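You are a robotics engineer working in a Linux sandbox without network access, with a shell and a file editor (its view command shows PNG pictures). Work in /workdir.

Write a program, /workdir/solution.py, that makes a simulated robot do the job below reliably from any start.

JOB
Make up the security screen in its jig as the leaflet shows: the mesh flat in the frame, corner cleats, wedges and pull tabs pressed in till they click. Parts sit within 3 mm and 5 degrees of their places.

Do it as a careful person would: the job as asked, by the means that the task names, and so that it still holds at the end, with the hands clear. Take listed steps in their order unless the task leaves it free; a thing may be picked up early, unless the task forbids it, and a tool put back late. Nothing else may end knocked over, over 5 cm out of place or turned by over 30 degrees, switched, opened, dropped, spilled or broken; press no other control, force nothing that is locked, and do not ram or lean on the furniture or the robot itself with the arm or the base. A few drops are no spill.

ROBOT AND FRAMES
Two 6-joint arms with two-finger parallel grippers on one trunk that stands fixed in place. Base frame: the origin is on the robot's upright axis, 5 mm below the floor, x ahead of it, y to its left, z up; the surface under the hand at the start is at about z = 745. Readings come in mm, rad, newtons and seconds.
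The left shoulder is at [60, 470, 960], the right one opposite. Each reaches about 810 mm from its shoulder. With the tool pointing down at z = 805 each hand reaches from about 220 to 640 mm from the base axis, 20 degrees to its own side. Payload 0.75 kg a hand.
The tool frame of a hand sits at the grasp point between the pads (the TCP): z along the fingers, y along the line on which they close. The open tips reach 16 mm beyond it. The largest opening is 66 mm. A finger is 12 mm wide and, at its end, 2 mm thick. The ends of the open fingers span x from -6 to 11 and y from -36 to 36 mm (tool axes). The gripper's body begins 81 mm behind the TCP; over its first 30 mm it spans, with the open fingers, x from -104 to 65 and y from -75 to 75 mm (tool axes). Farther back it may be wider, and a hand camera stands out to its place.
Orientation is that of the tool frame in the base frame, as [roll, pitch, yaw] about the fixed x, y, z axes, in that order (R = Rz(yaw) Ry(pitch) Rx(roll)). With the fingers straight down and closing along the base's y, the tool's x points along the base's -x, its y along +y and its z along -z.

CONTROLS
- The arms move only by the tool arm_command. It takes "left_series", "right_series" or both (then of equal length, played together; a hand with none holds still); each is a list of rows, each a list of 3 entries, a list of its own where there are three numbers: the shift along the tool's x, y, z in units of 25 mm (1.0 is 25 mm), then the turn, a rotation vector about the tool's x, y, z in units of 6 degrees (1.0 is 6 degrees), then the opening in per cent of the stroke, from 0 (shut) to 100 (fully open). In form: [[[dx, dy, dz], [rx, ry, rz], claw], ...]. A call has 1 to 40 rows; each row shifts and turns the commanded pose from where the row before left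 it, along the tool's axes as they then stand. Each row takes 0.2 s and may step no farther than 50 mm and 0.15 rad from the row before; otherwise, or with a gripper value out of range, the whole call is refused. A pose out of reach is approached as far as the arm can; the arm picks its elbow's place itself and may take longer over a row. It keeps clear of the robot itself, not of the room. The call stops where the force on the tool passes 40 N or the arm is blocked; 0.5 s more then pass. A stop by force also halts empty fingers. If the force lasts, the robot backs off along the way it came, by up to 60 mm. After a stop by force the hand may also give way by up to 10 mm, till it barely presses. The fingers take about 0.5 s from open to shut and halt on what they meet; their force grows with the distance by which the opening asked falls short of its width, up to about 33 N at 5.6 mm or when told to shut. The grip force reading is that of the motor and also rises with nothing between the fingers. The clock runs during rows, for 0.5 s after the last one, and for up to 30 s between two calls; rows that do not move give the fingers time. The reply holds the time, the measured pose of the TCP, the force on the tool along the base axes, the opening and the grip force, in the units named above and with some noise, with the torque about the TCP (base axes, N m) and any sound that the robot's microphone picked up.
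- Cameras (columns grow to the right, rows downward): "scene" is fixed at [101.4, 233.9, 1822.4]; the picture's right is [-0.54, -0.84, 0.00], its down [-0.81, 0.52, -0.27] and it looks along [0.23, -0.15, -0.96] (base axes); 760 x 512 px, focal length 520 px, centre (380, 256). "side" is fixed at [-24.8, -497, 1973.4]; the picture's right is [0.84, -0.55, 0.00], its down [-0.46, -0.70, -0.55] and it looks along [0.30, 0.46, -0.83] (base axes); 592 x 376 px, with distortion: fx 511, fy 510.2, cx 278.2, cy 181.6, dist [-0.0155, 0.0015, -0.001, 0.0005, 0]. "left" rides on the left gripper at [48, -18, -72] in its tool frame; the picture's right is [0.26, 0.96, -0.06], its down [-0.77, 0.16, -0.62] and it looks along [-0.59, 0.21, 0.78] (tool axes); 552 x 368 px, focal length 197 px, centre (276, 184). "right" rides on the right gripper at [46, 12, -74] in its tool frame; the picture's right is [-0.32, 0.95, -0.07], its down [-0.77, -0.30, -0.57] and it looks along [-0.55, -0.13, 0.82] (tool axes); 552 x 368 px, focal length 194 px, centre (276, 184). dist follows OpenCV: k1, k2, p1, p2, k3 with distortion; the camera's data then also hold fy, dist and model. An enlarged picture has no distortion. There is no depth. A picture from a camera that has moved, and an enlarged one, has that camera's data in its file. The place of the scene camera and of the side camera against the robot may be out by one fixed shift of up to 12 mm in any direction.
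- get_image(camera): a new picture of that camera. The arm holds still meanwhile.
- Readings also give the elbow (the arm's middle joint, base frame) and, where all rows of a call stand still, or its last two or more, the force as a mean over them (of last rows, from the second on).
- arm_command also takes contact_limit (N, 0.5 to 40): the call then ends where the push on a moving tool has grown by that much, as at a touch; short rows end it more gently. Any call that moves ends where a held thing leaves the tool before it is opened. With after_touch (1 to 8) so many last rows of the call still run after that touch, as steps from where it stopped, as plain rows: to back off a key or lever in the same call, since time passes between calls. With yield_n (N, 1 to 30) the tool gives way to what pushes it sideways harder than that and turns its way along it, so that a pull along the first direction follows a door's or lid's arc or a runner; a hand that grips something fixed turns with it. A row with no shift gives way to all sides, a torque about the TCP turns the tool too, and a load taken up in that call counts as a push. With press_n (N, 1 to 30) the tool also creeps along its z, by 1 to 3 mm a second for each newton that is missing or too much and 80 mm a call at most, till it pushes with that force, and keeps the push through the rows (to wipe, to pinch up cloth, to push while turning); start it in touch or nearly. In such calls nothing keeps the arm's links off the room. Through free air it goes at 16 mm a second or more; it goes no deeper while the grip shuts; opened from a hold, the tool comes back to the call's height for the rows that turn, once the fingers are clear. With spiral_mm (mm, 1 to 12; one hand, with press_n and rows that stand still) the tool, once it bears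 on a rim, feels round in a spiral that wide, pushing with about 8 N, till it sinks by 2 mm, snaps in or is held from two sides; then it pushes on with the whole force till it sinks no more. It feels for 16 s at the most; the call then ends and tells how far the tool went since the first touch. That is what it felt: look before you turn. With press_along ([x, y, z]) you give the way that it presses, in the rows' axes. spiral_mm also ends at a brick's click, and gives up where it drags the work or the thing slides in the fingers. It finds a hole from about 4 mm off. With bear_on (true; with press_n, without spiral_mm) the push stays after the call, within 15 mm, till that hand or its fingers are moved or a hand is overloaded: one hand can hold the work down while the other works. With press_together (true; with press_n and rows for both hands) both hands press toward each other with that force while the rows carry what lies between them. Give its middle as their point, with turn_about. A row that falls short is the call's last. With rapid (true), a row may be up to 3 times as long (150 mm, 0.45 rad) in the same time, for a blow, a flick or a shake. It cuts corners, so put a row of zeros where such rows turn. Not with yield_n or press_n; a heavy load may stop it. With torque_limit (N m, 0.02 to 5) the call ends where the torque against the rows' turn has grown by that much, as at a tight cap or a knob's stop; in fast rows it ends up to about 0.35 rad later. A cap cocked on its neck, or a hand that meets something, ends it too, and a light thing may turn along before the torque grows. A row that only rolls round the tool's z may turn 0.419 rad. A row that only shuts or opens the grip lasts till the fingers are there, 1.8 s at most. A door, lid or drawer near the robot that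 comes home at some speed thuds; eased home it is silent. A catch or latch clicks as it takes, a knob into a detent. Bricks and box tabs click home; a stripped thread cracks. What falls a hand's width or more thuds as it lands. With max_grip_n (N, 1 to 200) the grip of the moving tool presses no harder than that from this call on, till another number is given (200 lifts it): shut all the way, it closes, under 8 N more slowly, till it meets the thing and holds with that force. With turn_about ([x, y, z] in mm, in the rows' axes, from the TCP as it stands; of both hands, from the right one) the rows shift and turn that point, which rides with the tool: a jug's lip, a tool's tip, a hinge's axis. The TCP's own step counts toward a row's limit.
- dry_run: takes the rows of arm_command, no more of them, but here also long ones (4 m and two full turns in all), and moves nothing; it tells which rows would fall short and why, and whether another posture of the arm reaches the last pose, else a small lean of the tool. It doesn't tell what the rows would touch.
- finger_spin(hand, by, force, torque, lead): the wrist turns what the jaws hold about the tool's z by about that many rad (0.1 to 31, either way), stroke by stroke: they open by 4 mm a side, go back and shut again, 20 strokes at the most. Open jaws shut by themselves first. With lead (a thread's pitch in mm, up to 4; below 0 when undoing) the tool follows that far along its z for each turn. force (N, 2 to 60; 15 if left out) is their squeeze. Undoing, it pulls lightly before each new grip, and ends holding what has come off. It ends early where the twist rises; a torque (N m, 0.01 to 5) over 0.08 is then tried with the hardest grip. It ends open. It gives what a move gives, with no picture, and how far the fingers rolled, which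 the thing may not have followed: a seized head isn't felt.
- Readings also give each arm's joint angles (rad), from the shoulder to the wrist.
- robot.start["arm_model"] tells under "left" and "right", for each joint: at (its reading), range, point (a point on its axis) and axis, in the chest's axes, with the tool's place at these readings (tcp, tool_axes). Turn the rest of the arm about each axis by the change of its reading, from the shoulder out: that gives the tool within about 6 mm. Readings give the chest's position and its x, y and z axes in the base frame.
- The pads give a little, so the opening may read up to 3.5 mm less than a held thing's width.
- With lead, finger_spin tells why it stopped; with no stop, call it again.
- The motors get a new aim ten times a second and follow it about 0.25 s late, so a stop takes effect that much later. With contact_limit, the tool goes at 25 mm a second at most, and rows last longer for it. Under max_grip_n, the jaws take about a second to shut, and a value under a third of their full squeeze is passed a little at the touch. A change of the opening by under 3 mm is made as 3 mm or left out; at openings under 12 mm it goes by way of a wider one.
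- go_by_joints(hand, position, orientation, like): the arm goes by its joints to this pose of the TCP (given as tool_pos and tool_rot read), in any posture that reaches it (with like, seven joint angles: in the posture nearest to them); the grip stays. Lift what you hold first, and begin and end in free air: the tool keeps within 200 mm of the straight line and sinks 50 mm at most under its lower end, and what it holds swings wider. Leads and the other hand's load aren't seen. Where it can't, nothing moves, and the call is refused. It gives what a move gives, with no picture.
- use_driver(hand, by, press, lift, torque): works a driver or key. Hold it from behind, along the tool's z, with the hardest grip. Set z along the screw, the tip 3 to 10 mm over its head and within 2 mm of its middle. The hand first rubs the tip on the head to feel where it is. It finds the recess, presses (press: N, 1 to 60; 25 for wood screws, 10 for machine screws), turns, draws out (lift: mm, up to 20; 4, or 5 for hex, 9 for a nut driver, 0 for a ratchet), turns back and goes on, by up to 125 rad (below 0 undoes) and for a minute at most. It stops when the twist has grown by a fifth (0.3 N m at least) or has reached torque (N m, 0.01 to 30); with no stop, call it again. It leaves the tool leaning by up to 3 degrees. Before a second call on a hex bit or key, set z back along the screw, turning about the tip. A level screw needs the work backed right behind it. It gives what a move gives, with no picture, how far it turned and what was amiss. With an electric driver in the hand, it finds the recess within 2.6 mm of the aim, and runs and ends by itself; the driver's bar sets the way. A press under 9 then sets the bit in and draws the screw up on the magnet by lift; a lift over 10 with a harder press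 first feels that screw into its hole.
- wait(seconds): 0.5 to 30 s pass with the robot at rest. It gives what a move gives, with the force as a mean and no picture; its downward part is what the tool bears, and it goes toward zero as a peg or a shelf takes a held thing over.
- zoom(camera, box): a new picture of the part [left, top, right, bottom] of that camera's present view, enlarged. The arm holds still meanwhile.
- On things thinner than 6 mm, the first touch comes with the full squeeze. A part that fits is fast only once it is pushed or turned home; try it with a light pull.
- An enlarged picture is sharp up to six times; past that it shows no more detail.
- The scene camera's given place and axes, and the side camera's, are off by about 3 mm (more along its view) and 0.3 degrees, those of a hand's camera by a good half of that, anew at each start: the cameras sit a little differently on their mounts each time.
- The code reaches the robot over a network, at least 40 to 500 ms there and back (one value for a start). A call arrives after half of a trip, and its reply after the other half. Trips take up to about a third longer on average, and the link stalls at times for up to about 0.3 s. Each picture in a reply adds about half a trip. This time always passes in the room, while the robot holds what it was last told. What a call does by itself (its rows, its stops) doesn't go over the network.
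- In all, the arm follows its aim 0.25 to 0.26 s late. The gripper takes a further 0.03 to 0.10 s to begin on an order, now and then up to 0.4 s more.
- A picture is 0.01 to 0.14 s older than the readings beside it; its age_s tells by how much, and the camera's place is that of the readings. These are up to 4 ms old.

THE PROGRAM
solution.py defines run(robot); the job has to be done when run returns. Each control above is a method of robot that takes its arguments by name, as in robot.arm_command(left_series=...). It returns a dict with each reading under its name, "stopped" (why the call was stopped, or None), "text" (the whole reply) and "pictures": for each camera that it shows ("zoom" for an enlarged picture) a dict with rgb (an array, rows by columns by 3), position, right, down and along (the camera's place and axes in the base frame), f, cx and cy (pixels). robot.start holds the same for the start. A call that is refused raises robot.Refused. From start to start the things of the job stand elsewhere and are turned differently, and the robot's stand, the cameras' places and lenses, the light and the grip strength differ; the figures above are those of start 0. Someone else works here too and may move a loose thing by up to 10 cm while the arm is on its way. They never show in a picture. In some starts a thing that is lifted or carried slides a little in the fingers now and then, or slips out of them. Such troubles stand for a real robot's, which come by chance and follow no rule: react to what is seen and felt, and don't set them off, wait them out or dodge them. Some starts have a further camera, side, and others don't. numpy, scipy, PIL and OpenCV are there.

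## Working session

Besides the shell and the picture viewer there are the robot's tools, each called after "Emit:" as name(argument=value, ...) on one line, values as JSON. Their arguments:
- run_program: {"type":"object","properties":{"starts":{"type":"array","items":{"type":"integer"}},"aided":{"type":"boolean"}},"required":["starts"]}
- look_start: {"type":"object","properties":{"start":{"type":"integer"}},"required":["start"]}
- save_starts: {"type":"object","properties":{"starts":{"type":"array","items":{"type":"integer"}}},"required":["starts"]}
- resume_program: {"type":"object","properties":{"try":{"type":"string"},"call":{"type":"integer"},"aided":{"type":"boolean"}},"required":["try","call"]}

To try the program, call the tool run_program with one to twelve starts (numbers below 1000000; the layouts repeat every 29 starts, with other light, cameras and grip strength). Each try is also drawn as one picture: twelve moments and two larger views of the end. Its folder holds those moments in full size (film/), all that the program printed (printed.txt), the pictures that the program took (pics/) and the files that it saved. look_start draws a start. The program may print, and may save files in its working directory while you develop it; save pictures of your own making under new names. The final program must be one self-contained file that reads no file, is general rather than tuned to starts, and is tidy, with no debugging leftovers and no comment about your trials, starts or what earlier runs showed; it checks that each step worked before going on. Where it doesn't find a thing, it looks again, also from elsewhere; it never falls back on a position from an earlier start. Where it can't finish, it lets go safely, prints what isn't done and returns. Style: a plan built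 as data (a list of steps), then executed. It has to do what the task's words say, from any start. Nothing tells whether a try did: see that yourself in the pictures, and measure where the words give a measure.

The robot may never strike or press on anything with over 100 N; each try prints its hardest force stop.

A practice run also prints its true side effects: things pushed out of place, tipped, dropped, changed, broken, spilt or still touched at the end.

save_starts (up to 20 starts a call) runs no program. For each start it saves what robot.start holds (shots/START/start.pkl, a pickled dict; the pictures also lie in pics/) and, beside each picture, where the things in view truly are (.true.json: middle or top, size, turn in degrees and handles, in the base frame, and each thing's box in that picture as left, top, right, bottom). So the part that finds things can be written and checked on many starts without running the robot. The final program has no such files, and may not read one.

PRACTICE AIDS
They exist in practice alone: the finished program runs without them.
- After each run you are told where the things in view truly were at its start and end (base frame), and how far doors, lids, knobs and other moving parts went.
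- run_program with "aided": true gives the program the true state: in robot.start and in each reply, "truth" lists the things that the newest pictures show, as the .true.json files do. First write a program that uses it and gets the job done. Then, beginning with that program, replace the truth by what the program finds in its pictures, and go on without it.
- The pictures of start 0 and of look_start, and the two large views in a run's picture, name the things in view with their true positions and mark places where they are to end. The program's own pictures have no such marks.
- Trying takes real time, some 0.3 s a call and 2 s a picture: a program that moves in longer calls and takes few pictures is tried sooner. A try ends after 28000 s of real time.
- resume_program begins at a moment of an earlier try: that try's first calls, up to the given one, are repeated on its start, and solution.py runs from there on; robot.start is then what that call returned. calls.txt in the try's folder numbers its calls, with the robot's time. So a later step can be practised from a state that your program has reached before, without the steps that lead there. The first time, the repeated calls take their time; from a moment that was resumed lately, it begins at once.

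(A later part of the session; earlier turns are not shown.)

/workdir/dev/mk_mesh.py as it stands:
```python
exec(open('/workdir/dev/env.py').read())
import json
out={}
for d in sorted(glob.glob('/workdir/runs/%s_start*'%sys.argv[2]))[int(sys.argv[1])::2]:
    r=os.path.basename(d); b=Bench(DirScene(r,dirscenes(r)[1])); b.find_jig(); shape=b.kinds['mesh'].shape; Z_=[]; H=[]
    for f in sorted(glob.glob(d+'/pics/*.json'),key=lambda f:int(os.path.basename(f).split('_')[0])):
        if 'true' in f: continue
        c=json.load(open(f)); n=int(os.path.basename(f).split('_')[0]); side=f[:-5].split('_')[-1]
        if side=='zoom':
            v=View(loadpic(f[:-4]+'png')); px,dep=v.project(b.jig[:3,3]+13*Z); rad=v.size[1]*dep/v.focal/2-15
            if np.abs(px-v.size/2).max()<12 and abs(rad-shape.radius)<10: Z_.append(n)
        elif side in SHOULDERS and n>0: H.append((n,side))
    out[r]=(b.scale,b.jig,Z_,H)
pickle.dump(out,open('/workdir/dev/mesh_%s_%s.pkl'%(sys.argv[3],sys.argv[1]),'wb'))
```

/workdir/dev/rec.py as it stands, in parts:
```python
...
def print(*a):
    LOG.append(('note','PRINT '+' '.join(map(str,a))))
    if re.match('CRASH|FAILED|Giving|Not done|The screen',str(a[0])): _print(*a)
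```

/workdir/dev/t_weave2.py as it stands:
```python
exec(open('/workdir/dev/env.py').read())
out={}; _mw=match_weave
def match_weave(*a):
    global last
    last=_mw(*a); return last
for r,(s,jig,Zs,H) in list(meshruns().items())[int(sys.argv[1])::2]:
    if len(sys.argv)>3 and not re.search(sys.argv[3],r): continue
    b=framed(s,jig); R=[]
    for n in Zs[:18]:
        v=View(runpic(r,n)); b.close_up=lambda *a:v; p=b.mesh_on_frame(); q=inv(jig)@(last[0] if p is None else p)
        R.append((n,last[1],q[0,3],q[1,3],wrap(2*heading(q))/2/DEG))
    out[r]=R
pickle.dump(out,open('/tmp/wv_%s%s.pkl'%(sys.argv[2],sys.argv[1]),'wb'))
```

Emit:
run_program(starts=[414,424,437,440,441,443,445,447,448,452,455,458])

```text
start 414: the program ran to its end; ended at 2098 s after 1062 calls; force stops 2, the hardest at 46 N; side effects: none; picture: runs/044_start414/film.png
truly, at the start (base frame, mm): long frame bar middle [570.0, 437.0, 743.0], turned -93.0 degrees; short frame bar middle [505.0, 291.0, 743.0], turned 86.0 degrees; long frame bar middle [700.0, 468.0, 743.0], turned -61.0 degrees; short frame bar middle [398.0, 334.0, 743.0], turned -84.0 degrees; steel mesh sheet middle [670.0, -277.0, 763.0], turned 71.0 degrees; corner cleat middle [345.0, 523.0, 744.0], turned -177.0 degrees; long mesh wedge middle [525.0, -281.0, 753.0], turned -88.0 degrees; corner cleat middle [337.0, 365.0, 744.0], turned -119.0 degrees; short mesh wedge middle [380.0, -40.0, 744.0], turned -42.0 degrees; pull tab middle [322.0, -120.0, 743.0], turned -106.0 degrees; corner cleat middle [338.0, 268.0, 744.0], turned -63.0 degrees; long mesh wedge middle [481.0, -282.0, 753.0], turned -88.0 degrees; corner cleat middle [337.0, 164.0, 744.0], turned 16.0 degrees;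 short mesh wedge middle [334.0, -238.0, 744.0], turned 102.0 degrees; pull tab middle [375.0, -154.0, 743.0], turned -162.0 degrees; wedge board middle [458.0, -283.0, 744.0], turned -88.0 degrees
truly, at the end (base frame, mm): long frame bar middle [614.0, 50.0, 756.0], turned 96.0 degrees; short frame bar middle [550.0, -65.0, 756.0], turned 6.0 degrees; long frame bar middle [462.0, 35.0, 756.0], turned -84.0 degrees; short frame bar middle [527.0, 150.0, 756.0], turned -174.0 degrees; steel mesh sheet middle [537.0, 42.0, 762.0], turned 96.0 degrees; corner cleat middle [479.0, -66.0, 763.0], turned -84.0 degrees; long mesh wedge middle [469.0, 36.0, 764.0], turned -84.0 degrees; corner cleat middle [597.0, 151.0, 763.0], turned 96.0 degrees; short mesh wedge middle [527.0, 143.0, 764.0], turned 6.0 degrees; pull tab middle [551.0, -74.0, 770.0], turned -174.0 degrees; corner cleat middle [458.0, 136.0, 763.0], turned -174.0 degrees; long mesh wedge middle [608.0, 50.0, 764.0], turned -84.0 degrees; corner cleat middle [619.0, -51.0, 763.0], turned 6.0 degrees; short mesh wedge middle [549.0, -58.0, 764.0], turned 6.0 degrees; pull tab middle [526.0, 160.0, 770.0], turned -174.0 degrees
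left short wedge: the short wedge sits askew in the fingers
The screen is made up.

start 424: the program ran to its end; ended at 1586 s after 884 calls; force stops 2, the hardest at 45 N; side effects: none; picture: runs/044_start424/film.png
truly, at the start (base frame, mm): long frame bar middle [684.0, 375.0, 752.0], turned 56.0 degrees; short frame bar middle [498.0, 233.0, 752.0], turned -82.0 degrees; long frame bar middle [551.0, 296.0, 752.0], turned -75.0 degrees; short frame bar middle [405.0, 278.0, 752.0], turned -71.0 degrees; steel mesh sheet middle [614.0, -315.0, 771.0], turned -106.0 degrees; corner cleat middle [408.0, 431.0, 752.0], turned 132.0 degrees; long mesh wedge middle [482.0, -303.0, 761.0], turned -80.0 degrees; corner cleat middle [359.0, 198.0, 752.0], turned -87.0 degrees; short mesh wedge middle [402.0, -316.0, 761.0], turned 100.0 degrees; pull tab middle [387.0, 36.0, 751.0], turned -144.0 degrees; corner cleat middle [359.0, 109.0, 752.0], turned -147.0 degrees; long mesh wedge middle [442.0, -310.0, 761.0], turned -80.0 degrees; corner cleat middle [397.0, -47.0, 752.0], turned -137.0 degrees; short mesh wedge middle [414.0, -162.0, 752.0], turned -17.0 degrees; pull tab middle [335.0, -2.0, 751.0], turned -102.0 degrees; wedge board middle [422.0, -313.0, 753.0], turned -80.0 degrees
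truly, at the end (base frame, mm): long frame bar middle [472.0, -7.0, 763.0], turned -89.0 degrees; short frame bar middle [539.0, 94.0, 763.0], turned -179.0 degrees; long frame bar middle [611.0, -3.0, 763.0], turned 91.0 degrees; short frame bar middle [544.0, -104.0, 763.0], turned 1.0 degrees; steel mesh sheet middle [541.0, -5.0, 769.0], turned -89.0 degrees; corner cleat middle [476.0, 86.0, 770.0], turned -178.0 degrees; long mesh wedge middle [605.0, -3.0, 770.0], turned 91.0 degrees; corner cleat middle [603.0, 89.0, 770.0], turned 91.0 degrees; short mesh wedge middle [539.0, 88.0, 770.0], turned 1.0 degrees; pull tab middle [544.0, -112.0, 776.0], turned 1.0 degrees; corner cleat middle [480.0, -99.0, 770.0], turned -88.0 degrees; long mesh wedge middle [478.0, -6.0, 770.0], turned 91.0 degrees; corner cleat middle [608.0, -96.0, 770.0], turned 1.0 degrees; short mesh wedge middle [544.0, -98.0, 770.0], turned 1.0 degrees; pull tab middle [539.0, 103.0, 776.0], turned 2.0 degrees; pull handle box middle [398.0, -954.0, 759.0], turned -91.0 degrees
far long bar: the left arm does not reach that far
left short bar: the short bar slipped out of the fingers
The screen is made up.

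start 437: the program ran to its end; ended at 1536 s after 885 calls; force stops 1, the hardest at 42 N; side effects: none; picture: runs/044_start437/film.png
truly, at the start (base frame, mm): long frame bar middle [558.0, 411.0, 739.0], turned 94.0 degrees; short frame bar middle [372.0, 389.0, 739.0], turned -70.0 degrees; long frame bar middle [471.0, 357.0, 739.0], turned 94.0 degrees; short frame bar middle [315.0, 331.0, 739.0], turned -75.0 degrees; steel mesh sheet middle [626.0, -219.0, 758.0], turned 119.0 degrees; corner cleat middle [254.0, 313.0, 740.0], turned -76.0 degrees; long mesh wedge middle [454.0, -268.0, 749.0], turned -72.0 degrees; corner cleat middle [251.0, 171.0, 740.0], turned 22.0 degrees; short mesh wedge middle [372.0, -296.0, 749.0], turned 108.0 degrees; pull tab middle [301.0, -131.0, 739.0], turned 56.0 degrees; corner cleat middle [326.0, 53.0, 740.0], turned 41.0 degrees; long mesh wedge middle [413.0, -282.0, 749.0], turned -72.0 degrees; corner cleat middle [306.0, 124.0, 740.0], turned -150.0 degrees; short mesh wedge middle [331.0, -309.0, 749.0], turned 108.0 degrees; pull tab middle [392.0, -116.0, 739.0], turned -54.0 degrees; wedge board middle [392.0, -289.0, 740.0], turned -72.0 degrees
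truly, at the end (base frame, mm): long frame bar middle [554.0, 90.0, 752.0], turned 97.0 degrees; short frame bar middle [467.0, 185.0, 752.0], turned -173.0 degrees; long frame bar middle [406.0, 73.0, 752.0], turned -83.0 degrees; short frame bar middle [493.0, -23.0, 752.0], turned 7.0 degrees; steel mesh sheet middle [479.0, 81.0, 757.0], turned 97.0 degrees; corner cleat middle [401.0, 171.0, 759.0], turned -173.0 degrees; long mesh wedge middle [548.0, 89.0, 759.0], turned -83.0 degrees; corner cleat middle [424.0, -25.0, 759.0], turned -83.0 degrees; short mesh wedge middle [468.0, 179.0, 759.0], turned 7.0 degrees; pull tab middle [466.0, 194.0, 766.0], turned -173.0 degrees; corner cleat middle [560.0, -9.0, 759.0], turned 7.0 degrees; long mesh wedge middle [413.0, 73.0, 759.0], turned 97.0 degrees; corner cleat middle [536.0, 187.0, 759.0], turned 97.0 degrees; short mesh wedge middle [492.0, -16.0, 759.0], turned -173.0 degrees; pull tab middle [494.0, -32.0, 766.0], turned -174.0 degrees; pull handle box middle [426.0, -877.0, 746.0], turned -85.0 degrees
mesh: the mesh slipped out of the fingers
left short wedge: the short wedge is not where it was
The screen is made up.

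start 440: the program ran to its end; ended at 1602 s after 970 calls; force stops 0; side effects: none; picture: runs/044_start440/film.png
truly, at the start (base frame, mm): long frame bar middle [448.0, 195.0, 746.0], turned -101.0 degrees; short frame bar middle [573.0, 142.0, 746.0], turned 93.0 degrees; long frame bar middle [505.0, 220.0, 746.0], turned 80.0 degrees; short frame bar middle [634.0, 198.0, 746.0], turned -77.0 degrees; steel mesh sheet middle [586.0, -474.0, 766.0], turned 70.0 degrees; corner cleat middle [428.0, 47.0, 746.0], turned -55.0 degrees; long mesh wedge middle [408.0, -451.0, 755.0], turned -103.0 degrees; corner cleat middle [388.0, 247.0, 746.0], turned -97.0 degrees; short mesh wedge middle [408.0, -305.0, 746.0], turned 176.0 degrees; pull tab middle [378.0, 413.0, 745.0], turned 39.0 degrees; corner cleat middle [331.0, -192.0, 746.0], turned 88.0 degrees; long mesh wedge middle [367.0, -442.0, 755.0], turned -103.0 degrees; corner cleat middle [343.0, -47.0, 746.0], turned -60.0 degrees; short mesh wedge middle [298.0, -298.0, 746.0], turned -127.0 degrees; pull tab middle [359.0, 115.0, 745.0], turned 73.0 degrees; wedge board middle [347.0, -437.0, 747.0], turned -103.0 degrees
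truly, at the end (base frame, mm): long frame bar middle [447.0, -129.0, 757.0], turned -96.0 degrees; short frame bar middle [528.0, -37.0, 757.0], turned 174.0 degrees; long frame bar middle [587.0, -145.0, 757.0], turned 84.0 degrees; short frame bar middle [506.0, -236.0, 757.0], turned -6.0 degrees; steel mesh sheet middle [516.0, -136.0, 763.0], turned 84.0 degrees; corner cleat middle [462.0, -36.0, 765.0], turned 174.0 degrees; long mesh wedge middle [581.0, -144.0, 765.0], turned -96.0 degrees; corner cleat middle [442.0, -224.0, 765.0], turned -96.0 degrees; short mesh wedge middle [507.0, -230.0, 765.0], turned 174.0 degrees; pull tab middle [529.0, -28.0, 771.0], turned 174.0 degrees; corner cleat middle [572.0, -238.0, 765.0], turned -6.0 degrees; long mesh wedge middle [453.0, -130.0, 765.0], turned 84.0 degrees; corner cleat middle [591.0, -50.0, 765.0], turned 84.0 degrees; short mesh wedge middle [527.0, -43.0, 765.0], turned -6.0 degrees; pull tab middle [506.0, -245.0, 771.0], turned -6.0 degrees; wedge board middle [345.0, -436.0, 747.0], turned -103.0 degrees
right short wedge: the short wedge does not go in
The screen is made up.

start 441: the program ran to its end; ended at 1641 s after 1034 calls; force stops 3, the hardest at 46 N; side effects: none; picture: runs/044_start441/film.png
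truly, at the start (base frame, mm): long frame bar middle [717.0, 412.0, 749.0], turned 21.0 degrees; short frame bar middle [440.0, 341.0, 749.0], turned 99.0 degrees; long frame bar middle [358.0, 385.0, 749.0], turned 85.0 degrees; short frame bar middle [495.0, 377.0, 749.0], turned 102.0 degrees; steel mesh sheet middle [602.0, -210.0, 770.0], turned 113.0 degrees; corner cleat middle [268.0, 486.0, 750.0], turned -76.0 degrees; long mesh wedge middle [483.0, -242.0, 759.0], turned -87.0 degrees; corner cleat middle [283.0, 389.0, 750.0], turned -62.0 degrees; short mesh wedge middle [392.0, -247.0, 759.0], turned 93.0 degrees; pull tab middle [311.0, 85.0, 748.0], turned 40.0 degrees; corner cleat middle [281.0, 303.0, 750.0], turned -167.0 degrees; long mesh wedge middle [437.0, -245.0, 759.0], turned -87.0 degrees; corner cleat middle [290.0, 180.0, 750.0], turned 30.0 degrees; short mesh wedge middle [346.0, -249.0, 759.0], turned 93.0 degrees; pull tab middle [327.0, 0.0, 748.0], turned -53.0 degrees; wedge board middle [414.0, -246.0, 750.0], turned -87.0 degrees
truly, at the end (base frame, mm): long frame bar middle [427.0, 73.0, 762.0], turned -85.0 degrees; short frame bar middle [515.0, -30.0, 762.0], turned 5.0 degrees; long frame bar middle [583.0, 86.0, 762.0], turned 95.0 degrees; short frame bar middle [496.0, 190.0, 762.0], turned -175.0 degrees; steel mesh sheet middle [505.0, 79.0, 768.0], turned 95.0 degrees; corner cleat middle [425.0, 177.0, 770.0], turned -175.0 degrees; long mesh wedge middle [577.0, 85.0, 770.0], turned -85.0 degrees; corner cleat middle [442.0, -30.0, 770.0], turned -85.0 degrees; short mesh wedge middle [497.0, 183.0, 770.0], turned 5.0 degrees; pull tab middle [516.0, -40.0, 777.0], turned -175.0 degrees; corner cleat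 middle [586.0, -18.0, 770.0], turned 5.0 degrees; long mesh wedge middle [434.0, 74.0, 770.0], turned -85.0 degrees; corner cleat middle [568.0, 189.0, 770.0], turned 95.0 degrees; short mesh wedge middle [515.0, -24.0, 770.0], turned -175.0 degrees; pull tab middle [495.0, 200.0, 777.0], turned -175.0 degrees; pull handle box middle [416.0, -876.0, 755.0], turned -87.0 degrees
left short bar: the short bar is not where it was
The screen is made up.

start 443: the program ran to its end; ended at 2018 s after 1217 calls; force stops 1, the hardest at 46 N; side effects: none; picture: runs/044_start443/film.png
truly, at the start (base frame, mm): long frame bar middle [570.0, 437.0, 743.0], turned -93.0 degrees; short frame bar middle [505.0, 291.0, 743.0], turned 86.0 degrees; long frame bar middle [700.0, 468.0, 743.0], turned -61.0 degrees; short frame bar middle [398.0, 334.0, 743.0], turned -84.0 degrees; steel mesh sheet middle [670.0, -276.0, 763.0], turned 71.0 degrees; corner cleat middle [345.0, 523.0, 744.0], turned -177.0 degrees; long mesh wedge middle [525.0, -280.0, 753.0], turned -88.0 degrees; corner cleat middle [337.0, 365.0, 744.0], turned -119.0 degrees; short mesh wedge middle [380.0, -40.0, 744.0], turned -42.0 degrees; pull tab middle [322.0, -120.0, 743.0], turned -106.0 degrees; corner cleat middle [338.0, 268.0, 744.0], turned -63.0 degrees; long mesh wedge middle [481.0, -282.0, 753.0], turned -88.0 degrees; corner cleat middle [337.0, 164.0, 744.0], turned 16.0 degrees; short mesh wedge middle [334.0, -238.0, 744.0], turned 102.0 degrees; pull tab middle [375.0, -154.0, 743.0], turned -162.0 degrees; wedge board middle [458.0, -283.0, 744.0], turned -88.0 degrees
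truly, at the end (base frame, mm): long frame bar middle [614.0, 51.0, 756.0], turned 96.0 degrees; short frame bar middle [549.0, -65.0, 756.0], turned 6.0 degrees; long frame bar middle [462.0, 35.0, 756.0], turned -84.0 degrees; short frame bar middle [526.0, 150.0, 756.0], turned -174.0 degrees; steel mesh sheet middle [537.0, 43.0, 762.0], turned 96.0 degrees; corner cleat middle [479.0, -66.0, 763.0], turned -84.0 degrees; long mesh wedge middle [607.0, 50.0, 764.0], turned -84.0 degrees; corner cleat middle [597.0, 152.0, 763.0], turned 96.0 degrees; short mesh wedge middle [527.0, 144.0, 764.0], turned -174.0 degrees; pull tab middle [550.0, -74.0, 770.0], turned -175.0 degrees; corner cleat middle [457.0, 137.0, 763.0], turned -174.0 degrees; long mesh wedge middle [469.0, 36.0, 764.0], turned -84.0 degrees; corner cleat middle [618.0, -51.0, 763.0], turned 6.0 degrees; short mesh wedge middle [548.0, -58.0, 764.0], turned 6.0 degrees; pull tab middle [525.0, 160.0, 770.0], turned -174.0 degrees
far right cleat: the cleat slipped out of the fingers
right pull tab: the tab does not go in
The screen is made up.

start 445: the program ran to its end; ended at 1389 s after 916 calls; force stops 2, the hardest at 43 N; side effects: none; picture: runs/044_start445/film.png
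truly, at the start (base frame, mm): long frame bar middle [403.0, 147.0, 751.0], turned -94.0 degrees; short frame bar middle [528.0, 226.0, 751.0], turned 76.0 degrees; long frame bar middle [474.0, 289.0, 751.0], turned -96.0 degrees; short frame bar middle [608.0, 138.0, 751.0], turned -98.0 degrees; steel mesh sheet middle [579.0, -419.0, 772.0], turned 116.0 degrees; corner cleat middle [352.0, -36.0, 752.0], turned -60.0 degrees; long mesh wedge middle [473.0, -448.0, 760.0], turned -93.0 degrees; corner cleat middle [321.0, 174.0, 752.0], turned 162.0 degrees; short mesh wedge middle [723.0, -388.0, 751.0], turned 63.0 degrees; pull tab middle [376.0, -169.0, 750.0], turned -151.0 degrees; corner cleat middle [329.0, 66.0, 752.0], turned -81.0 degrees; long mesh wedge middle [431.0, -454.0, 760.0], turned -92.0 degrees; corner cleat middle [595.0, -275.0, 752.0], turned -86.0 degrees; short mesh wedge middle [441.0, -285.0, 751.0], turned -10.0 degrees; pull tab middle [393.0, 315.0, 750.0], turned -90.0 degrees; wedge board middle [411.0, -445.0, 752.0], turned -93.0 degrees
truly, at the end (base frame, mm): long frame bar middle [583.0, -107.0, 763.0], turned 90.0 degrees; short frame bar middle [511.0, -6.0, 763.0], turned -180.0 degrees; long frame bar middle [441.0, -107.0, 763.0], turned -90.0 degrees; short frame bar middle [513.0, -207.0, 763.0], turned 0.0 degrees; steel mesh sheet middle [511.0, -107.0, 768.0], turned 90.0 degrees; corner cleat middle [578.0, -201.0, 770.0], turned 1.0 degrees; long mesh wedge middle [447.0, -107.0, 770.0], turned 90.0 degrees; corner cleat middle [576.0, -12.0, 770.0], turned 90.0 degrees; short mesh wedge middle [511.0, -12.0, 770.0], turned 0.0 degrees; pull tab middle [511.0, 3.0, 776.0], turned 0.0 degrees; corner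 cleat middle [446.0, -13.0, 770.0], turned -180.0 degrees; long mesh wedge middle [577.0, -107.0, 770.0], turned -90.0 degrees; corner cleat middle [447.0, -202.0, 770.0], turned -90.0 degrees; short mesh wedge middle [513.0, -201.0, 770.0], turned 0.0 degrees; pull tab middle [513.0, -216.0, 776.0], turned 0.0 degrees; wedge board middle [409.0, -445.0, 752.0], turned -93.0 degrees
far long wedge: the right arm was stopped in row 1 (right hand): the force on the tool passed its limit at 40 N (the readings are from after the stop)
The screen is made up.

start 447: the program ran to its end; ended at 1878 s after 1006 calls; force stops 1, the hardest at 40 N; side effects: none; picture: runs/044_start447/film.png
truly, at the start (base frame, mm): long frame bar middle [654.0, 299.0, 742.0], turned -107.0 degrees; short frame bar middle [425.0, 299.0, 742.0], turned -98.0 degrees; long frame bar middle [356.0, 318.0, 742.0], turned 89.0 degrees; short frame bar middle [526.0, 303.0, 742.0], turned -78.0 degrees; steel mesh sheet middle [596.0, -310.0, 764.0], turned 107.0 degrees; corner cleat middle [321.0, 479.0, 743.0], turned 169.0 degrees; long mesh wedge middle [452.0, -293.0, 752.0], turned -66.0 degrees; corner cleat middle [297.0, 316.0, 743.0], turned -110.0 degrees; short mesh wedge middle [343.0, -263.0, 752.0], turned 113.0 degrees; pull tab middle [312.0, 125.0, 742.0], turned -35.0 degrees; corner cleat middle [325.0, -54.0, 743.0], turned -18.0 degrees; long mesh wedge middle [611.0, -143.0, 742.0], turned 14.0 degrees; corner cleat middle [349.0, 34.0, 743.0], turned -119.0 degrees; short mesh wedge middle [331.0, -346.0, 752.0], turned -66.0 degrees; pull tab middle [328.0, -162.0, 742.0], turned 115.0 degrees; wedge board middle [392.0, -320.0,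 743.0], turned -66.0 degrees
truly, at the end (base frame, mm): long frame bar middle [417.0, -1.0, 755.0], turned -85.0 degrees; short frame bar middle [501.0, -101.0, 755.0], turned 5.0 degrees; long frame bar middle [566.0, 12.0, 755.0], turned 95.0 degrees; short frame bar middle [482.0, 112.0, 755.0], turned -175.0 degrees; steel mesh sheet middle [491.0, 6.0, 761.0], turned 95.0 degrees; corner cleat middle [414.0, 99.0, 763.0], turned -175.0 degrees; long mesh wedge middle [560.0, 12.0, 763.0], turned 95.0 degrees; corner cleat middle [551.0, 112.0, 763.0], turned 95.0 degrees; short mesh wedge middle [500.0, -95.0, 763.0], turned 5.0 degrees; pull tab middle [481.0, 121.0, 769.0], turned 5.0 degrees; corner cleat middle [569.0, -89.0, 763.0], turned 5.0 degrees; long mesh wedge middle [423.0, -1.0, 763.0], turned 95.0 degrees; corner cleat middle [432.0, -101.0, 763.0], turned -85.0 degrees; short mesh wedge middle [482.0, 105.0, 763.0], turned -175.0 degrees; pull tab middle [502.0, -111.0, 769.0], turned 5.0 degrees
near long wedge: the long wedge was missed by the fingers
The screen is made up.

start 448: the program ran to its end; ended at 1558 s after 859 calls; force stops 0; side effects: none; picture: runs/044_start448/film.png
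truly, at the start (base frame, mm): long frame bar middle [511.0, 313.0, 750.0], turned -89.0 degrees; short frame bar middle [617.0, 254.0, 750.0], turned -69.0 degrees; long frame bar middle [438.0, 332.0, 750.0], turned -86.0 degrees; short frame bar middle [381.0, 292.0, 750.0], turned -84.0 degrees; steel mesh sheet middle [601.0, -312.0, 768.0], turned -70.0 degrees; corner cleat middle [309.0, 463.0, 751.0], turned 97.0 degrees; long mesh wedge middle [461.0, -313.0, 760.0], turned -87.0 degrees; corner cleat middle [623.0, -142.0, 751.0], turned -43.0 degrees; short mesh wedge middle [354.0, -170.0, 751.0], turned -70.0 degrees; pull tab middle [299.0, -178.0, 750.0], turned -80.0 degrees; corner cleat middle [307.0, 223.0, 751.0], turned 109.0 degrees; long mesh wedge middle [418.0, -316.0, 760.0], turned -87.0 degrees; corner cleat middle [293.0, 100.0, 751.0], turned 171.0 degrees; short mesh wedge middle [293.0, -328.0, 751.0], turned -93.0 degrees; pull tab middle [324.0, -17.0, 750.0], turned -135.0 degrees; wedge board middle [396.0, -317.0, 751.0], turned -87.0 degrees
truly, at the end (base frame, mm): long frame bar middle [426.0, 7.0, 762.0], turned -86.0 degrees; short frame bar middle [507.0, -94.0, 762.0], turned 4.0 degrees; long frame bar middle [575.0, 16.0, 762.0], turned 94.0 degrees; short frame bar middle [493.0, 117.0, 762.0], turned -176.0 degrees; steel mesh sheet middle [500.0, 11.0, 768.0], turned -86.0 degrees; corner cleat middle [425.0, 106.0, 770.0], turned -176.0 degrees; long mesh wedge middle [568.0, 16.0, 770.0], turned -86.0 degrees; corner cleat middle [438.0, -92.0, 770.0], turned -86.0 degrees; short mesh wedge middle [507.0, -88.0, 770.0], turned -176.0 degrees; pull tab middle [508.0, -104.0, 777.0], turned -176.0 degrees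; corner cleat middle [575.0, -83.0, 770.0], turned 3.0 degrees; long mesh wedge middle [432.0, 7.0, 770.0], turned 94.0 degrees; corner cleat middle [562.0, 115.0, 770.0], turned 94.0 degrees; short mesh wedge middle [493.0, 110.0, 770.0], turned -176.0 degrees; pull tab middle [492.0, 126.0, 777.0], turned -176.0 degrees; pull handle box middle [394.0, -943.0, 756.0], turned -88.0 degrees
right short bar: the short bar slipped out of the fingers
The screen is made up.

start 452: the program ran to its end; ended at 1521 s after 866 calls; force stops 0; side effects: none; picture: runs/044_start452/film.png
truly, at the start (base frame, mm): long frame bar middle [461.0, 310.0, 746.0], turned -134.0 degrees; short frame bar middle [508.0, 524.0, 746.0], turned -27.0 degrees; long frame bar middle [563.0, 288.0, 746.0], turned -98.0 degrees; short frame bar middle [711.0, 293.0, 746.0], turned -94.0 degrees; steel mesh sheet middle [600.0, -362.0, 765.0], turned 113.0 degrees; corner cleat middle [343.0, 378.0, 747.0], turned 168.0 degrees; long mesh wedge middle [462.0, -354.0, 756.0], turned -92.0 degrees; corner cleat middle [344.0, 296.0, 747.0], turned -83.0 degrees; short mesh wedge middle [436.0, -189.0, 747.0], turned -15.0 degrees; pull tab middle [371.0, -63.0, 746.0], turned 81.0 degrees; corner cleat middle [397.0, 182.0, 747.0], turned -152.0 degrees; long mesh wedge middle [417.0, -352.0, 756.0], turned -92.0 degrees; corner cleat middle [334.0, 54.0, 747.0], turned -96.0 degrees; short mesh wedge middle [329.0, -347.0, 756.0], turned 88.0 degrees; pull tab middle [340.0, -186.0, 746.0], turned 175.0 degrees; wedge board middle [396.0, -349.0, 747.0], turned -92.0 degrees
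truly, at the end (base frame, mm): long frame bar middle [597.0, -7.0, 759.0], turned 88.0 degrees; short frame bar middle [525.0, 104.0, 759.0], turned 178.0 degrees; long frame bar middle [445.0, -2.0, 759.0], turned -92.0 degrees; short frame bar middle [517.0, -113.0, 759.0], turned -2.0 degrees; steel mesh sheet middle [520.0, -5.0, 765.0], turned 88.0 degrees; corner cleat middle [447.0, -104.0, 767.0], turned -92.0 degrees; long mesh wedge middle [591.0, -7.0, 767.0], turned -92.0 degrees; corner cleat middle [594.0, 95.0, 767.0], turned 88.0 degrees; short mesh wedge middle [517.0, -106.0, 767.0], turned -2.0 degrees; pull tab middle [525.0, 114.0, 774.0], turned 178.0 degrees; corner cleat middle [454.0, 100.0, 767.0], turned 178.0 degrees; long mesh wedge middle [451.0, -2.0, 767.0], turned 88.0 degrees; corner cleat middle [588.0, -109.0, 767.0], turned -2.0 degrees; short mesh wedge middle [524.0, 97.0, 767.0], turned -2.0 degrees; pull tab middle [517.0, -123.0, 774.0], turned -2.0 degrees; pull handle box middle [322.0, -944.0, 753.0], turned -94.0 degrees
The screen is made up.

start 455: the program ran to its end; ended at 1700 s after 867 calls; force stops 1, the hardest at 43 N; side effects: none; picture: runs/044_start455/film.png
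truly, at the start (base frame, mm): long frame bar middle [549.0, 100.0, 755.0], turned -60.0 degrees; short frame bar middle [364.0, 201.0, 755.0], turned -80.0 degrees; long frame bar middle [430.0, 162.0, 755.0], turned -86.0 degrees; short frame bar middle [310.0, 105.0, 755.0], turned -73.0 degrees; steel mesh sheet middle [519.0, -489.0, 774.0], turned 127.0 degrees; corner cleat middle [312.0, -322.0, 756.0], turned -119.0 degrees; long mesh wedge middle [627.0, -344.0, 756.0], turned -100.0 degrees; corner cleat middle [228.0, 147.0, 756.0], turned 18.0 degrees; short mesh wedge middle [306.0, -468.0, 765.0], turned 86.0 degrees; pull tab middle [240.0, 345.0, 755.0], turned 65.0 degrees; corner cleat middle [261.0, -69.0, 756.0], turned -62.0 degrees; long mesh wedge middle [349.0, -471.0, 765.0], turned -94.0 degrees; corner cleat middle [281.0, -168.0, 756.0], turned -179.0 degrees; short mesh wedge middle [263.0, -465.0, 765.0], turned 86.0 degrees; pull tab middle [288.0, -232.0, 755.0], turned 32.0 degrees; wedge board middle [327.0, -469.0, 756.0], turned -94.0 degrees
truly, at the end (base frame, mm): long frame bar middle [367.0, -165.0, 767.0], turned -85.0 degrees; short frame bar middle [448.0, -263.0, 767.0], turned 4.0 degrees; long frame bar middle [513.0, -154.0, 767.0], turned 95.0 degrees; short frame bar middle [432.0, -56.0, 767.0], turned -176.0 degrees; steel mesh sheet middle [440.0, -160.0, 773.0], turned 94.0 degrees; corner cleat middle [380.0, -262.0, 775.0], turned -86.0 degrees; long mesh wedge middle [507.0, -155.0, 775.0], turned -85.0 degrees; corner cleat middle [365.0, -67.0, 775.0], turned -175.0 degrees; short mesh wedge middle [447.0, -257.0, 775.0], turned -176.0 degrees; pull tab middle [431.0, -47.0, 781.0], turned -176.0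 degrees; corner cleat middle [499.0, -57.0, 775.0], turned 94.0 degrees; long mesh wedge middle [373.0, -164.0, 775.0], turned 95.0 degrees; corner cleat middle [515.0, -252.0, 775.0], turned 4.0 degrees; short mesh wedge middle [432.0, -62.0, 775.0], turned -176.0 degrees; pull tab middle [449.0, -272.0, 781.0], turned -176.0 degrees; wedge board middle [328.0, -469.0, 756.0], turned -94.0 degrees
The screen is made up.

start 458: the program ran to its end; ended at 1574 s after 735 calls; force stops 0; side effects: none; picture: runs/044_start458/film.png
truly, at the start (base frame, mm): long frame bar middle [628.0, 104.0, 742.0], turned 90.0 degrees; short frame bar middle [562.0, 219.0, 742.0], turned -79.0 degrees; long frame bar middle [461.0, 283.0, 742.0], turned 98.0 degrees; short frame bar middle [367.0, 212.0, 742.0], turned -52.0 degrees; steel mesh sheet middle [639.0, -298.0, 761.0], turned -56.0 degrees; corner cleat middle [230.0, 382.0, 743.0], turned -3.0 degrees; long mesh wedge middle [478.0, -389.0, 751.0], turned -99.0 degrees; corner cleat middle [362.0, -188.0, 743.0], turned -108.0 degrees; short mesh wedge middle [400.0, -377.0, 751.0], turned 81.0 degrees; pull tab middle [266.0, 191.0, 742.0], turned -13.0 degrees; corner cleat middle [276.0, 125.0, 743.0], turned -86.0 degrees; long mesh wedge middle [439.0, -383.0, 751.0], turned -99.0 degrees; corner cleat middle [293.0, 25.0, 743.0], turned -55.0 degrees; short mesh wedge middle [306.0, -338.0, 743.0], turned 98.0 degrees; pull tab middle [355.0, -110.0, 742.0], turned -9.0 degrees; wedge board middle [420.0, -380.0, 743.0], turned -99.0 degrees
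truly, at the end (base frame, mm): long frame bar middle [425.0, -55.0, 753.0], turned -83.0 degrees; short frame bar middle [502.0, -142.0, 753.0], turned 7.0 degrees; long frame bar middle [557.0, -40.0, 753.0], turned 97.0 degrees; short frame bar middle [480.0, 47.0, 753.0], turned -173.0 degrees; steel mesh sheet middle [717.0, -256.0, 750.0], turned -77.0 degrees; corner cleat middle [419.0, 34.0, 760.0], turned -173.0 degrees; long mesh wedge middle [478.0, -389.0, 751.0], turned -99.0 degrees; corner cleat middle [441.0, -144.0, 760.0], turned -83.0 degrees; short mesh wedge middle [400.0, -377.0, 751.0], turned 81.0 degrees; pull tab middle [266.0, 191.0, 742.0], turned -13.0 degrees; corner cleat middle [541.0, 49.0, 760.0], turned 97.0 degrees; long mesh wedge middle [439.0, -383.0, 751.0], turned -99.0 degrees; corner cleat middle [563.0, -129.0, 760.0], turned 7.0 degrees; short mesh wedge middle [306.0, -338.0, 743.0], turned 98.0 degrees; pull tab middle [355.0, -110.0, 742.0], turned -9.0 degrees
mesh: the mesh slipped out of the fingers
mesh: the mesh slipped out of the fingers
mesh: the mesh slipped out of the fingers
mesh: the mesh slipped out of the fingers
mesh: the mesh slipped out of the fingers
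mesh: the mesh is not where it was
mesh: the mesh slipped out of the fingers
mesh: the mesh slipped out of the fingers
mesh: the mesh slipped out of the fingers
mesh: no mesh is to be found
mesh: the mesh is not where it was
mesh: the mesh slipped out of the fingers
Giving up: it has not worked after many attempts.
Not done: mesh, far long wedge, near long wedge, right short wedge, left short wedge, left pull tab, right pull tab
```

```bash
cd /workdir; for s in 458 437; do echo == $s; ls runs/044_start$s/pics/*.png | sed 's|.*/||; s|.png||' | sort -n | awk -F_ '$1>=400 {printf "%s%s ", $1, substr($2,1,1)}' | cut -c1-$((s==458?900:260)); echo; done; (python3 dev/mk_mesh.py 0 044 b & python3 dev/mk_mesh.py 1 044 b; wait); (python3 dev/t_weave2.py 0 new '^044' & python3 dev/t_weave2.py 1 new '^044'; wait); python3 - <<'EOF'
import pickle
D={**pickle.load(open('/tmp/wv_new0.pkl','rb')),**pickle.load(open('/tmp/wv_new1.pkl','rb'))}
for r,R in sorted(D.items()):
    if R: print(r[-3:],'share %.2f-%.2f'%(min(x[1] for x in R),max(x[1] for x in R)),' | '.join('%.0f %.0f %.0f'%x[2:] for x in R).replace('-0','0'))
EOF
```

```text
== 458
401l 404l 409l 418s 421r 423r 435s 436z 437z 438z 439z 440z 441z 442z 443z 444z 445z 446z 447z 448z 451r 454r 466s 467z 468z 469z 470z 471z 472z 473z 474z 475z 476z 477z 478z 479z 482r 485r 497s 498z 499z 500z 501z 502z 503z 504z 505z 506z 507z 508z 509z 510z 513r 515r 527s 528z 529z 530z 531z 532z 533z 534z 535z 536z 537z 538z 539z 540z 543r 545r 557s 558z 559z 560z 561z 562z 563z 564z 565z 566z 567z 568z 569z 570z 573r 577s 578z 579z 580z 581z 582z 583z 584z 585z 586z 587z 588z 589z 590z 593r 595r 606s 607z 608z 609z 610z 611z 612z 613z 614z 615z 616z 617z 618z 619z 622r 624r 635s 636z 637z 638z 639z 640z 641z 642z 643z 644z 645z 646z 647z 648z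 651r 653r 664s 665z 666z 667z 668z 669z 670z 671z 672z 673z 674z 675z 676z 677z 680r 682r 684r 688l 690l 692l 694l 696l 699l 703r 705r 707r 709r 711r 713r 717s 718z 719z 720z 721z 722z 723z 724z 725z 726z 727z 728z 729z 730z 731z 732z 733z 734z 

== 437
400r 408r 410r 418r 424z 429l 440z 444l 459z 462l 474z 478l 491z 492s 495r 498r 503r 505r 507r 515l 518l 522l 524l 529l 532l 535l 565l 571l 574l 577l 587s 588z 589z 590z 591z 592z 593z 594z 595z 596z 597z 598z 599z 600z 601z 602z 603z 606r 608r 615r 617r 621r 

414 share 0.52-0.57 -9 3 0 | 1 4 0 | -1 1 0 | 1 2 0 | -1 1 0 | 1 0 0
424 share 0.62-0.64 5 -2 0 | -1 1 0 | 0 -1 0 | -1 1 0
437 share 0.19-0.67 165 -169 90 | 7 -1 -2 | 0 0 -1 | 1 0 0 | -1 -1 0 | 0 0 0
440 share 0.73-0.75 0 0 0 | 0 1 0
441 share 0.63-0.69 -10 3 -1 | 0 1 0 | 0 0 0 | 0 0 0 | 0 0 0
443 share 0.61-0.65 -10 5 0 | 0 3 1 | -1 0 0 | 0 1 0
445 share 0.69-0.71 -8 1 0 | 0 0 0 | 0 -1 0
447 share 0.71-0.74 9 -1 -1 | -1 1 0 | 1 -1 0
448 share 0.61-0.63 -8 -1 -2 | -2 0 0 | 0 0 0 | 1 0 0
452 share 0.82-0.86 -4 -4 -1 | -2 0 0 | 0 -1 0 | 1 1 0
455 share 0.69-0.71 -8 0 0 | -2 1 0 | -1 -1 0 | 1 1 0
458 share 0.20-0.20 -138 -136 0 | -138 -136 0 | -138 -136 0 | -138 -136 0 | -138 -136 0 | -138 -136 0 | -138 -136 0 | -138 -136 0 | -138 -136 0 | -138 -136 0 | -138 -136 0
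```

```bash
cd /workdir && ls; cmp solution.py dev/solution_044.py && echo same; wc -l solution.py src/*.py; ls tries 2>/dev/null | tail -15; ls -d */ 
```

```text
dev
pics
runs
shots
side.bin
solution.py
src
start0
tools
same
  2437 solution.py
    97 src/a_geom.py
   215 src/b_shape.py
   331 src/c_match.py
   418 src/d_bench.py
   120 src/e_kin.py
   232 src/f_arm.py
   416 src/g_plan.py
   608 src/h_work.py
  4874 total
dev/
pics/
runs/
shots/
src/
start0/
tools/
```

```bash
cd /workdir && ls runs | tail -14; cat runs/044_start458/printed.txt | head -40; ls runs/044_start458/pics | grep png | awk -F_ '$1>=395' | tr '\n' ' '; sed -n 410,440p runs/044_start458/calls.txt | cut -c1-260
```

```text
043_start430
043_start433
044_start414
044_start424
044_start437
044_start440
044_start441
044_start443
044_start445
044_start447
044_start448
044_start452
044_start455
044_start458
mesh: the mesh slipped out of the fingers
mesh: the mesh slipped out of the fingers
mesh: the mesh slipped out of the fingers
mesh: the mesh slipped out of the fingers
mesh: the mesh slipped out of the fingers
mesh: the mesh is not where it was
mesh: the mesh slipped out of the fingers
mesh: the mesh slipped out of the fingers
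mesh: the mesh slipped out of the fingers
mesh: no mesh is to be found
mesh: the mesh is not where it was
mesh: the mesh slipped out of the fingers
Giving up: it has not worked after many attempts.
Not done: mesh, far long wedge, near long wedge, right short wedge, left short wedge, left pull tab, right pull tab
399_left.png 401_left.png 404_left.png 409_left.png 418_scene.png 421_right.png 423_right.png 435_scene.png 436_zoom.png 437_zoom.png 438_zoom.png 439_zoom.png 440_zoom.png 441_zoom.png 442_zoom.png 443_zoom.png 444_zoom.png 445_zoom.png 446_zoom.png 447_zoom.png 448_zoom.png 451_right.png 454_right.png 466_scene.png 467_zoom.png 468_zoom.png 469_zoom.png 470_zoom.png 471_zoom.png 472_zoom.png 473_zoom.png 474_zoom.png 475_zoom.png 476_zoom.png 477_zoom.png 478_zoom.png 479_zoom.png 482_right.png 485_right.png 497_scene.png 498_zoom.png 499_zoom.png 500_zoom.png 501_zoom.png 502_zoom.png 503_zoom.png 504_zoom.png 505_zoom.png 506_zoom.png 507_zoom.png 508_zoom.png 509_zoom.png 510_zoom.png 513_right.png 515_right.png 527_scene.png 528_zoom.png 529_zoom.png 530_zoom.png 531_zoom.png 532_zoom.png 533_zoom.png 534_zoom.png 535_zoom.png 536_zoom.png 537_zoom.png 538_zoom.png 539_zoom.png 540_zoom.png 543_right.png 545_right.png 557_scene.png 558_zoom.png 559_zoom.png 560_zoom.png 561_zoom.png 562_zoom.png 563_zoom.png 564_zoom.png 565_zoom.png 566_zoom.png 567_zoom.png 568_zoom.png 569_zoom.png 570_zoom.png 573_right.png 577_scene.png 578_zoom.png 579_zoom.png 580_zoom.png 581_zoom.png 582_zoom.png 583_zoom.png 584_zoom.png 585_zoom.png 586_zoom.png 587_zoom.png 588_zoom.png 589_zoom.png 590_zoom.png 593_right.png 595_right.png 606_scene.png 607_zoom.png 608_zoom.png 609_zoom.png 610_zoom.png 611_zoom.png 612_zoom.png 613_zoom.png 614_zoom.png 615_zoom.png 616_zoom.png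 617_zoom.png 618_zoom.png 619_zoom.png 622_right.png 624_right.png 635_scene.png 636_zoom.png 637_zoom.png 638_zoom.png 639_zoom.png 640_zoom.png 641_zoom.png 642_zoom.png 643_zoom.png 644_zoom.png 645_zoom.png 646_zoom.png 647_zoom.png 648_zoom.png 651_right.png 653_right.png 664_scene.png 665_zoom.png 666_zoom.png 667_zoom.png 668_zoom.png 669_zoom.png 670_zoom.png 671_zoom.png 672_zoom.png 673_zoom.png 674_zoom.png 675_zoom.png 676_zoom.png 677_zoom.png 680_right.png 682_right.png 684_right.png 688_left.png 690_left.png 692_left.png 694_left.png 696_left.png 699_left.png 703_right.png 705_right.png 707_right.png 709_right.png 711_right.png 713_right.png 717_scene.png 718_zoom.png 719_zoom.png 720_zoom.png 721_zoom.png 722_zoom.png 723_zoom.png 724_zoom.png 725_zoom.png 726_zoom.png 727_zoom.png 728_zoom.png 729_zoom.png 730_zoom.png 731_zoom.png 732_zoom.png 733_zoom.png 734_zoom.png 735_zoom.png 736_zoom.png 737_zoom.png 738_zoom.png 739_zoom.png 740_zoom.png 741_zoom.png 742_zoom.png 743_zoom.png 744_zoom.png 745_zoom.png 746_zoom.png 747_zoom.png 748_zoom.png 749_zoom.png 750_zoom.png 751_zoom.png 752_zoom.png 753_zoom.png 754_zoom.png 758_right.png 762_scene.png 763_zoom.png 764_zoom.png 765_zoom.png 766_zoom.png 767_zoom.png 768_zoom.png 769_zoom.png 770_zoom.png 771_zoom.png 772_zoom.png 773_zoom.png 774_zoom.png 775_zoom.png 778_right.png 780_right.png 410 887.2 s arm_command
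411 888.8 s arm_command
412 890.7 s arm_command
413 892.1 s arm_command
414 893.9 s arm_command
415 900.3 s arm_command
416 900.8 s get_image
417 901.6 s zoom
418 904.7 s zoom
419 905.7 s zoom
420 906.6 s zoom
421 907.7 s zoom
422 908.7 s zoom
423 909.7 s zoom
424 910.7 s zoom
425 911.7 s zoom
426 912.7 s zoom
427 913.7 s zoom
428 914.7 s zoom
429 915.7 s zoom
430 922.7 s go_by_joints
431 929.5 s arm_command
432 930.0 s get_image
433 935.7 s arm_command
434 937.5 s arm_command
435 938.0 s get_image
436 940.6 s arm_command
437 942.2 s arm_command
438 944.5 s arm_command
439 946.6 s arm_command
440 948.6 s arm_command
```

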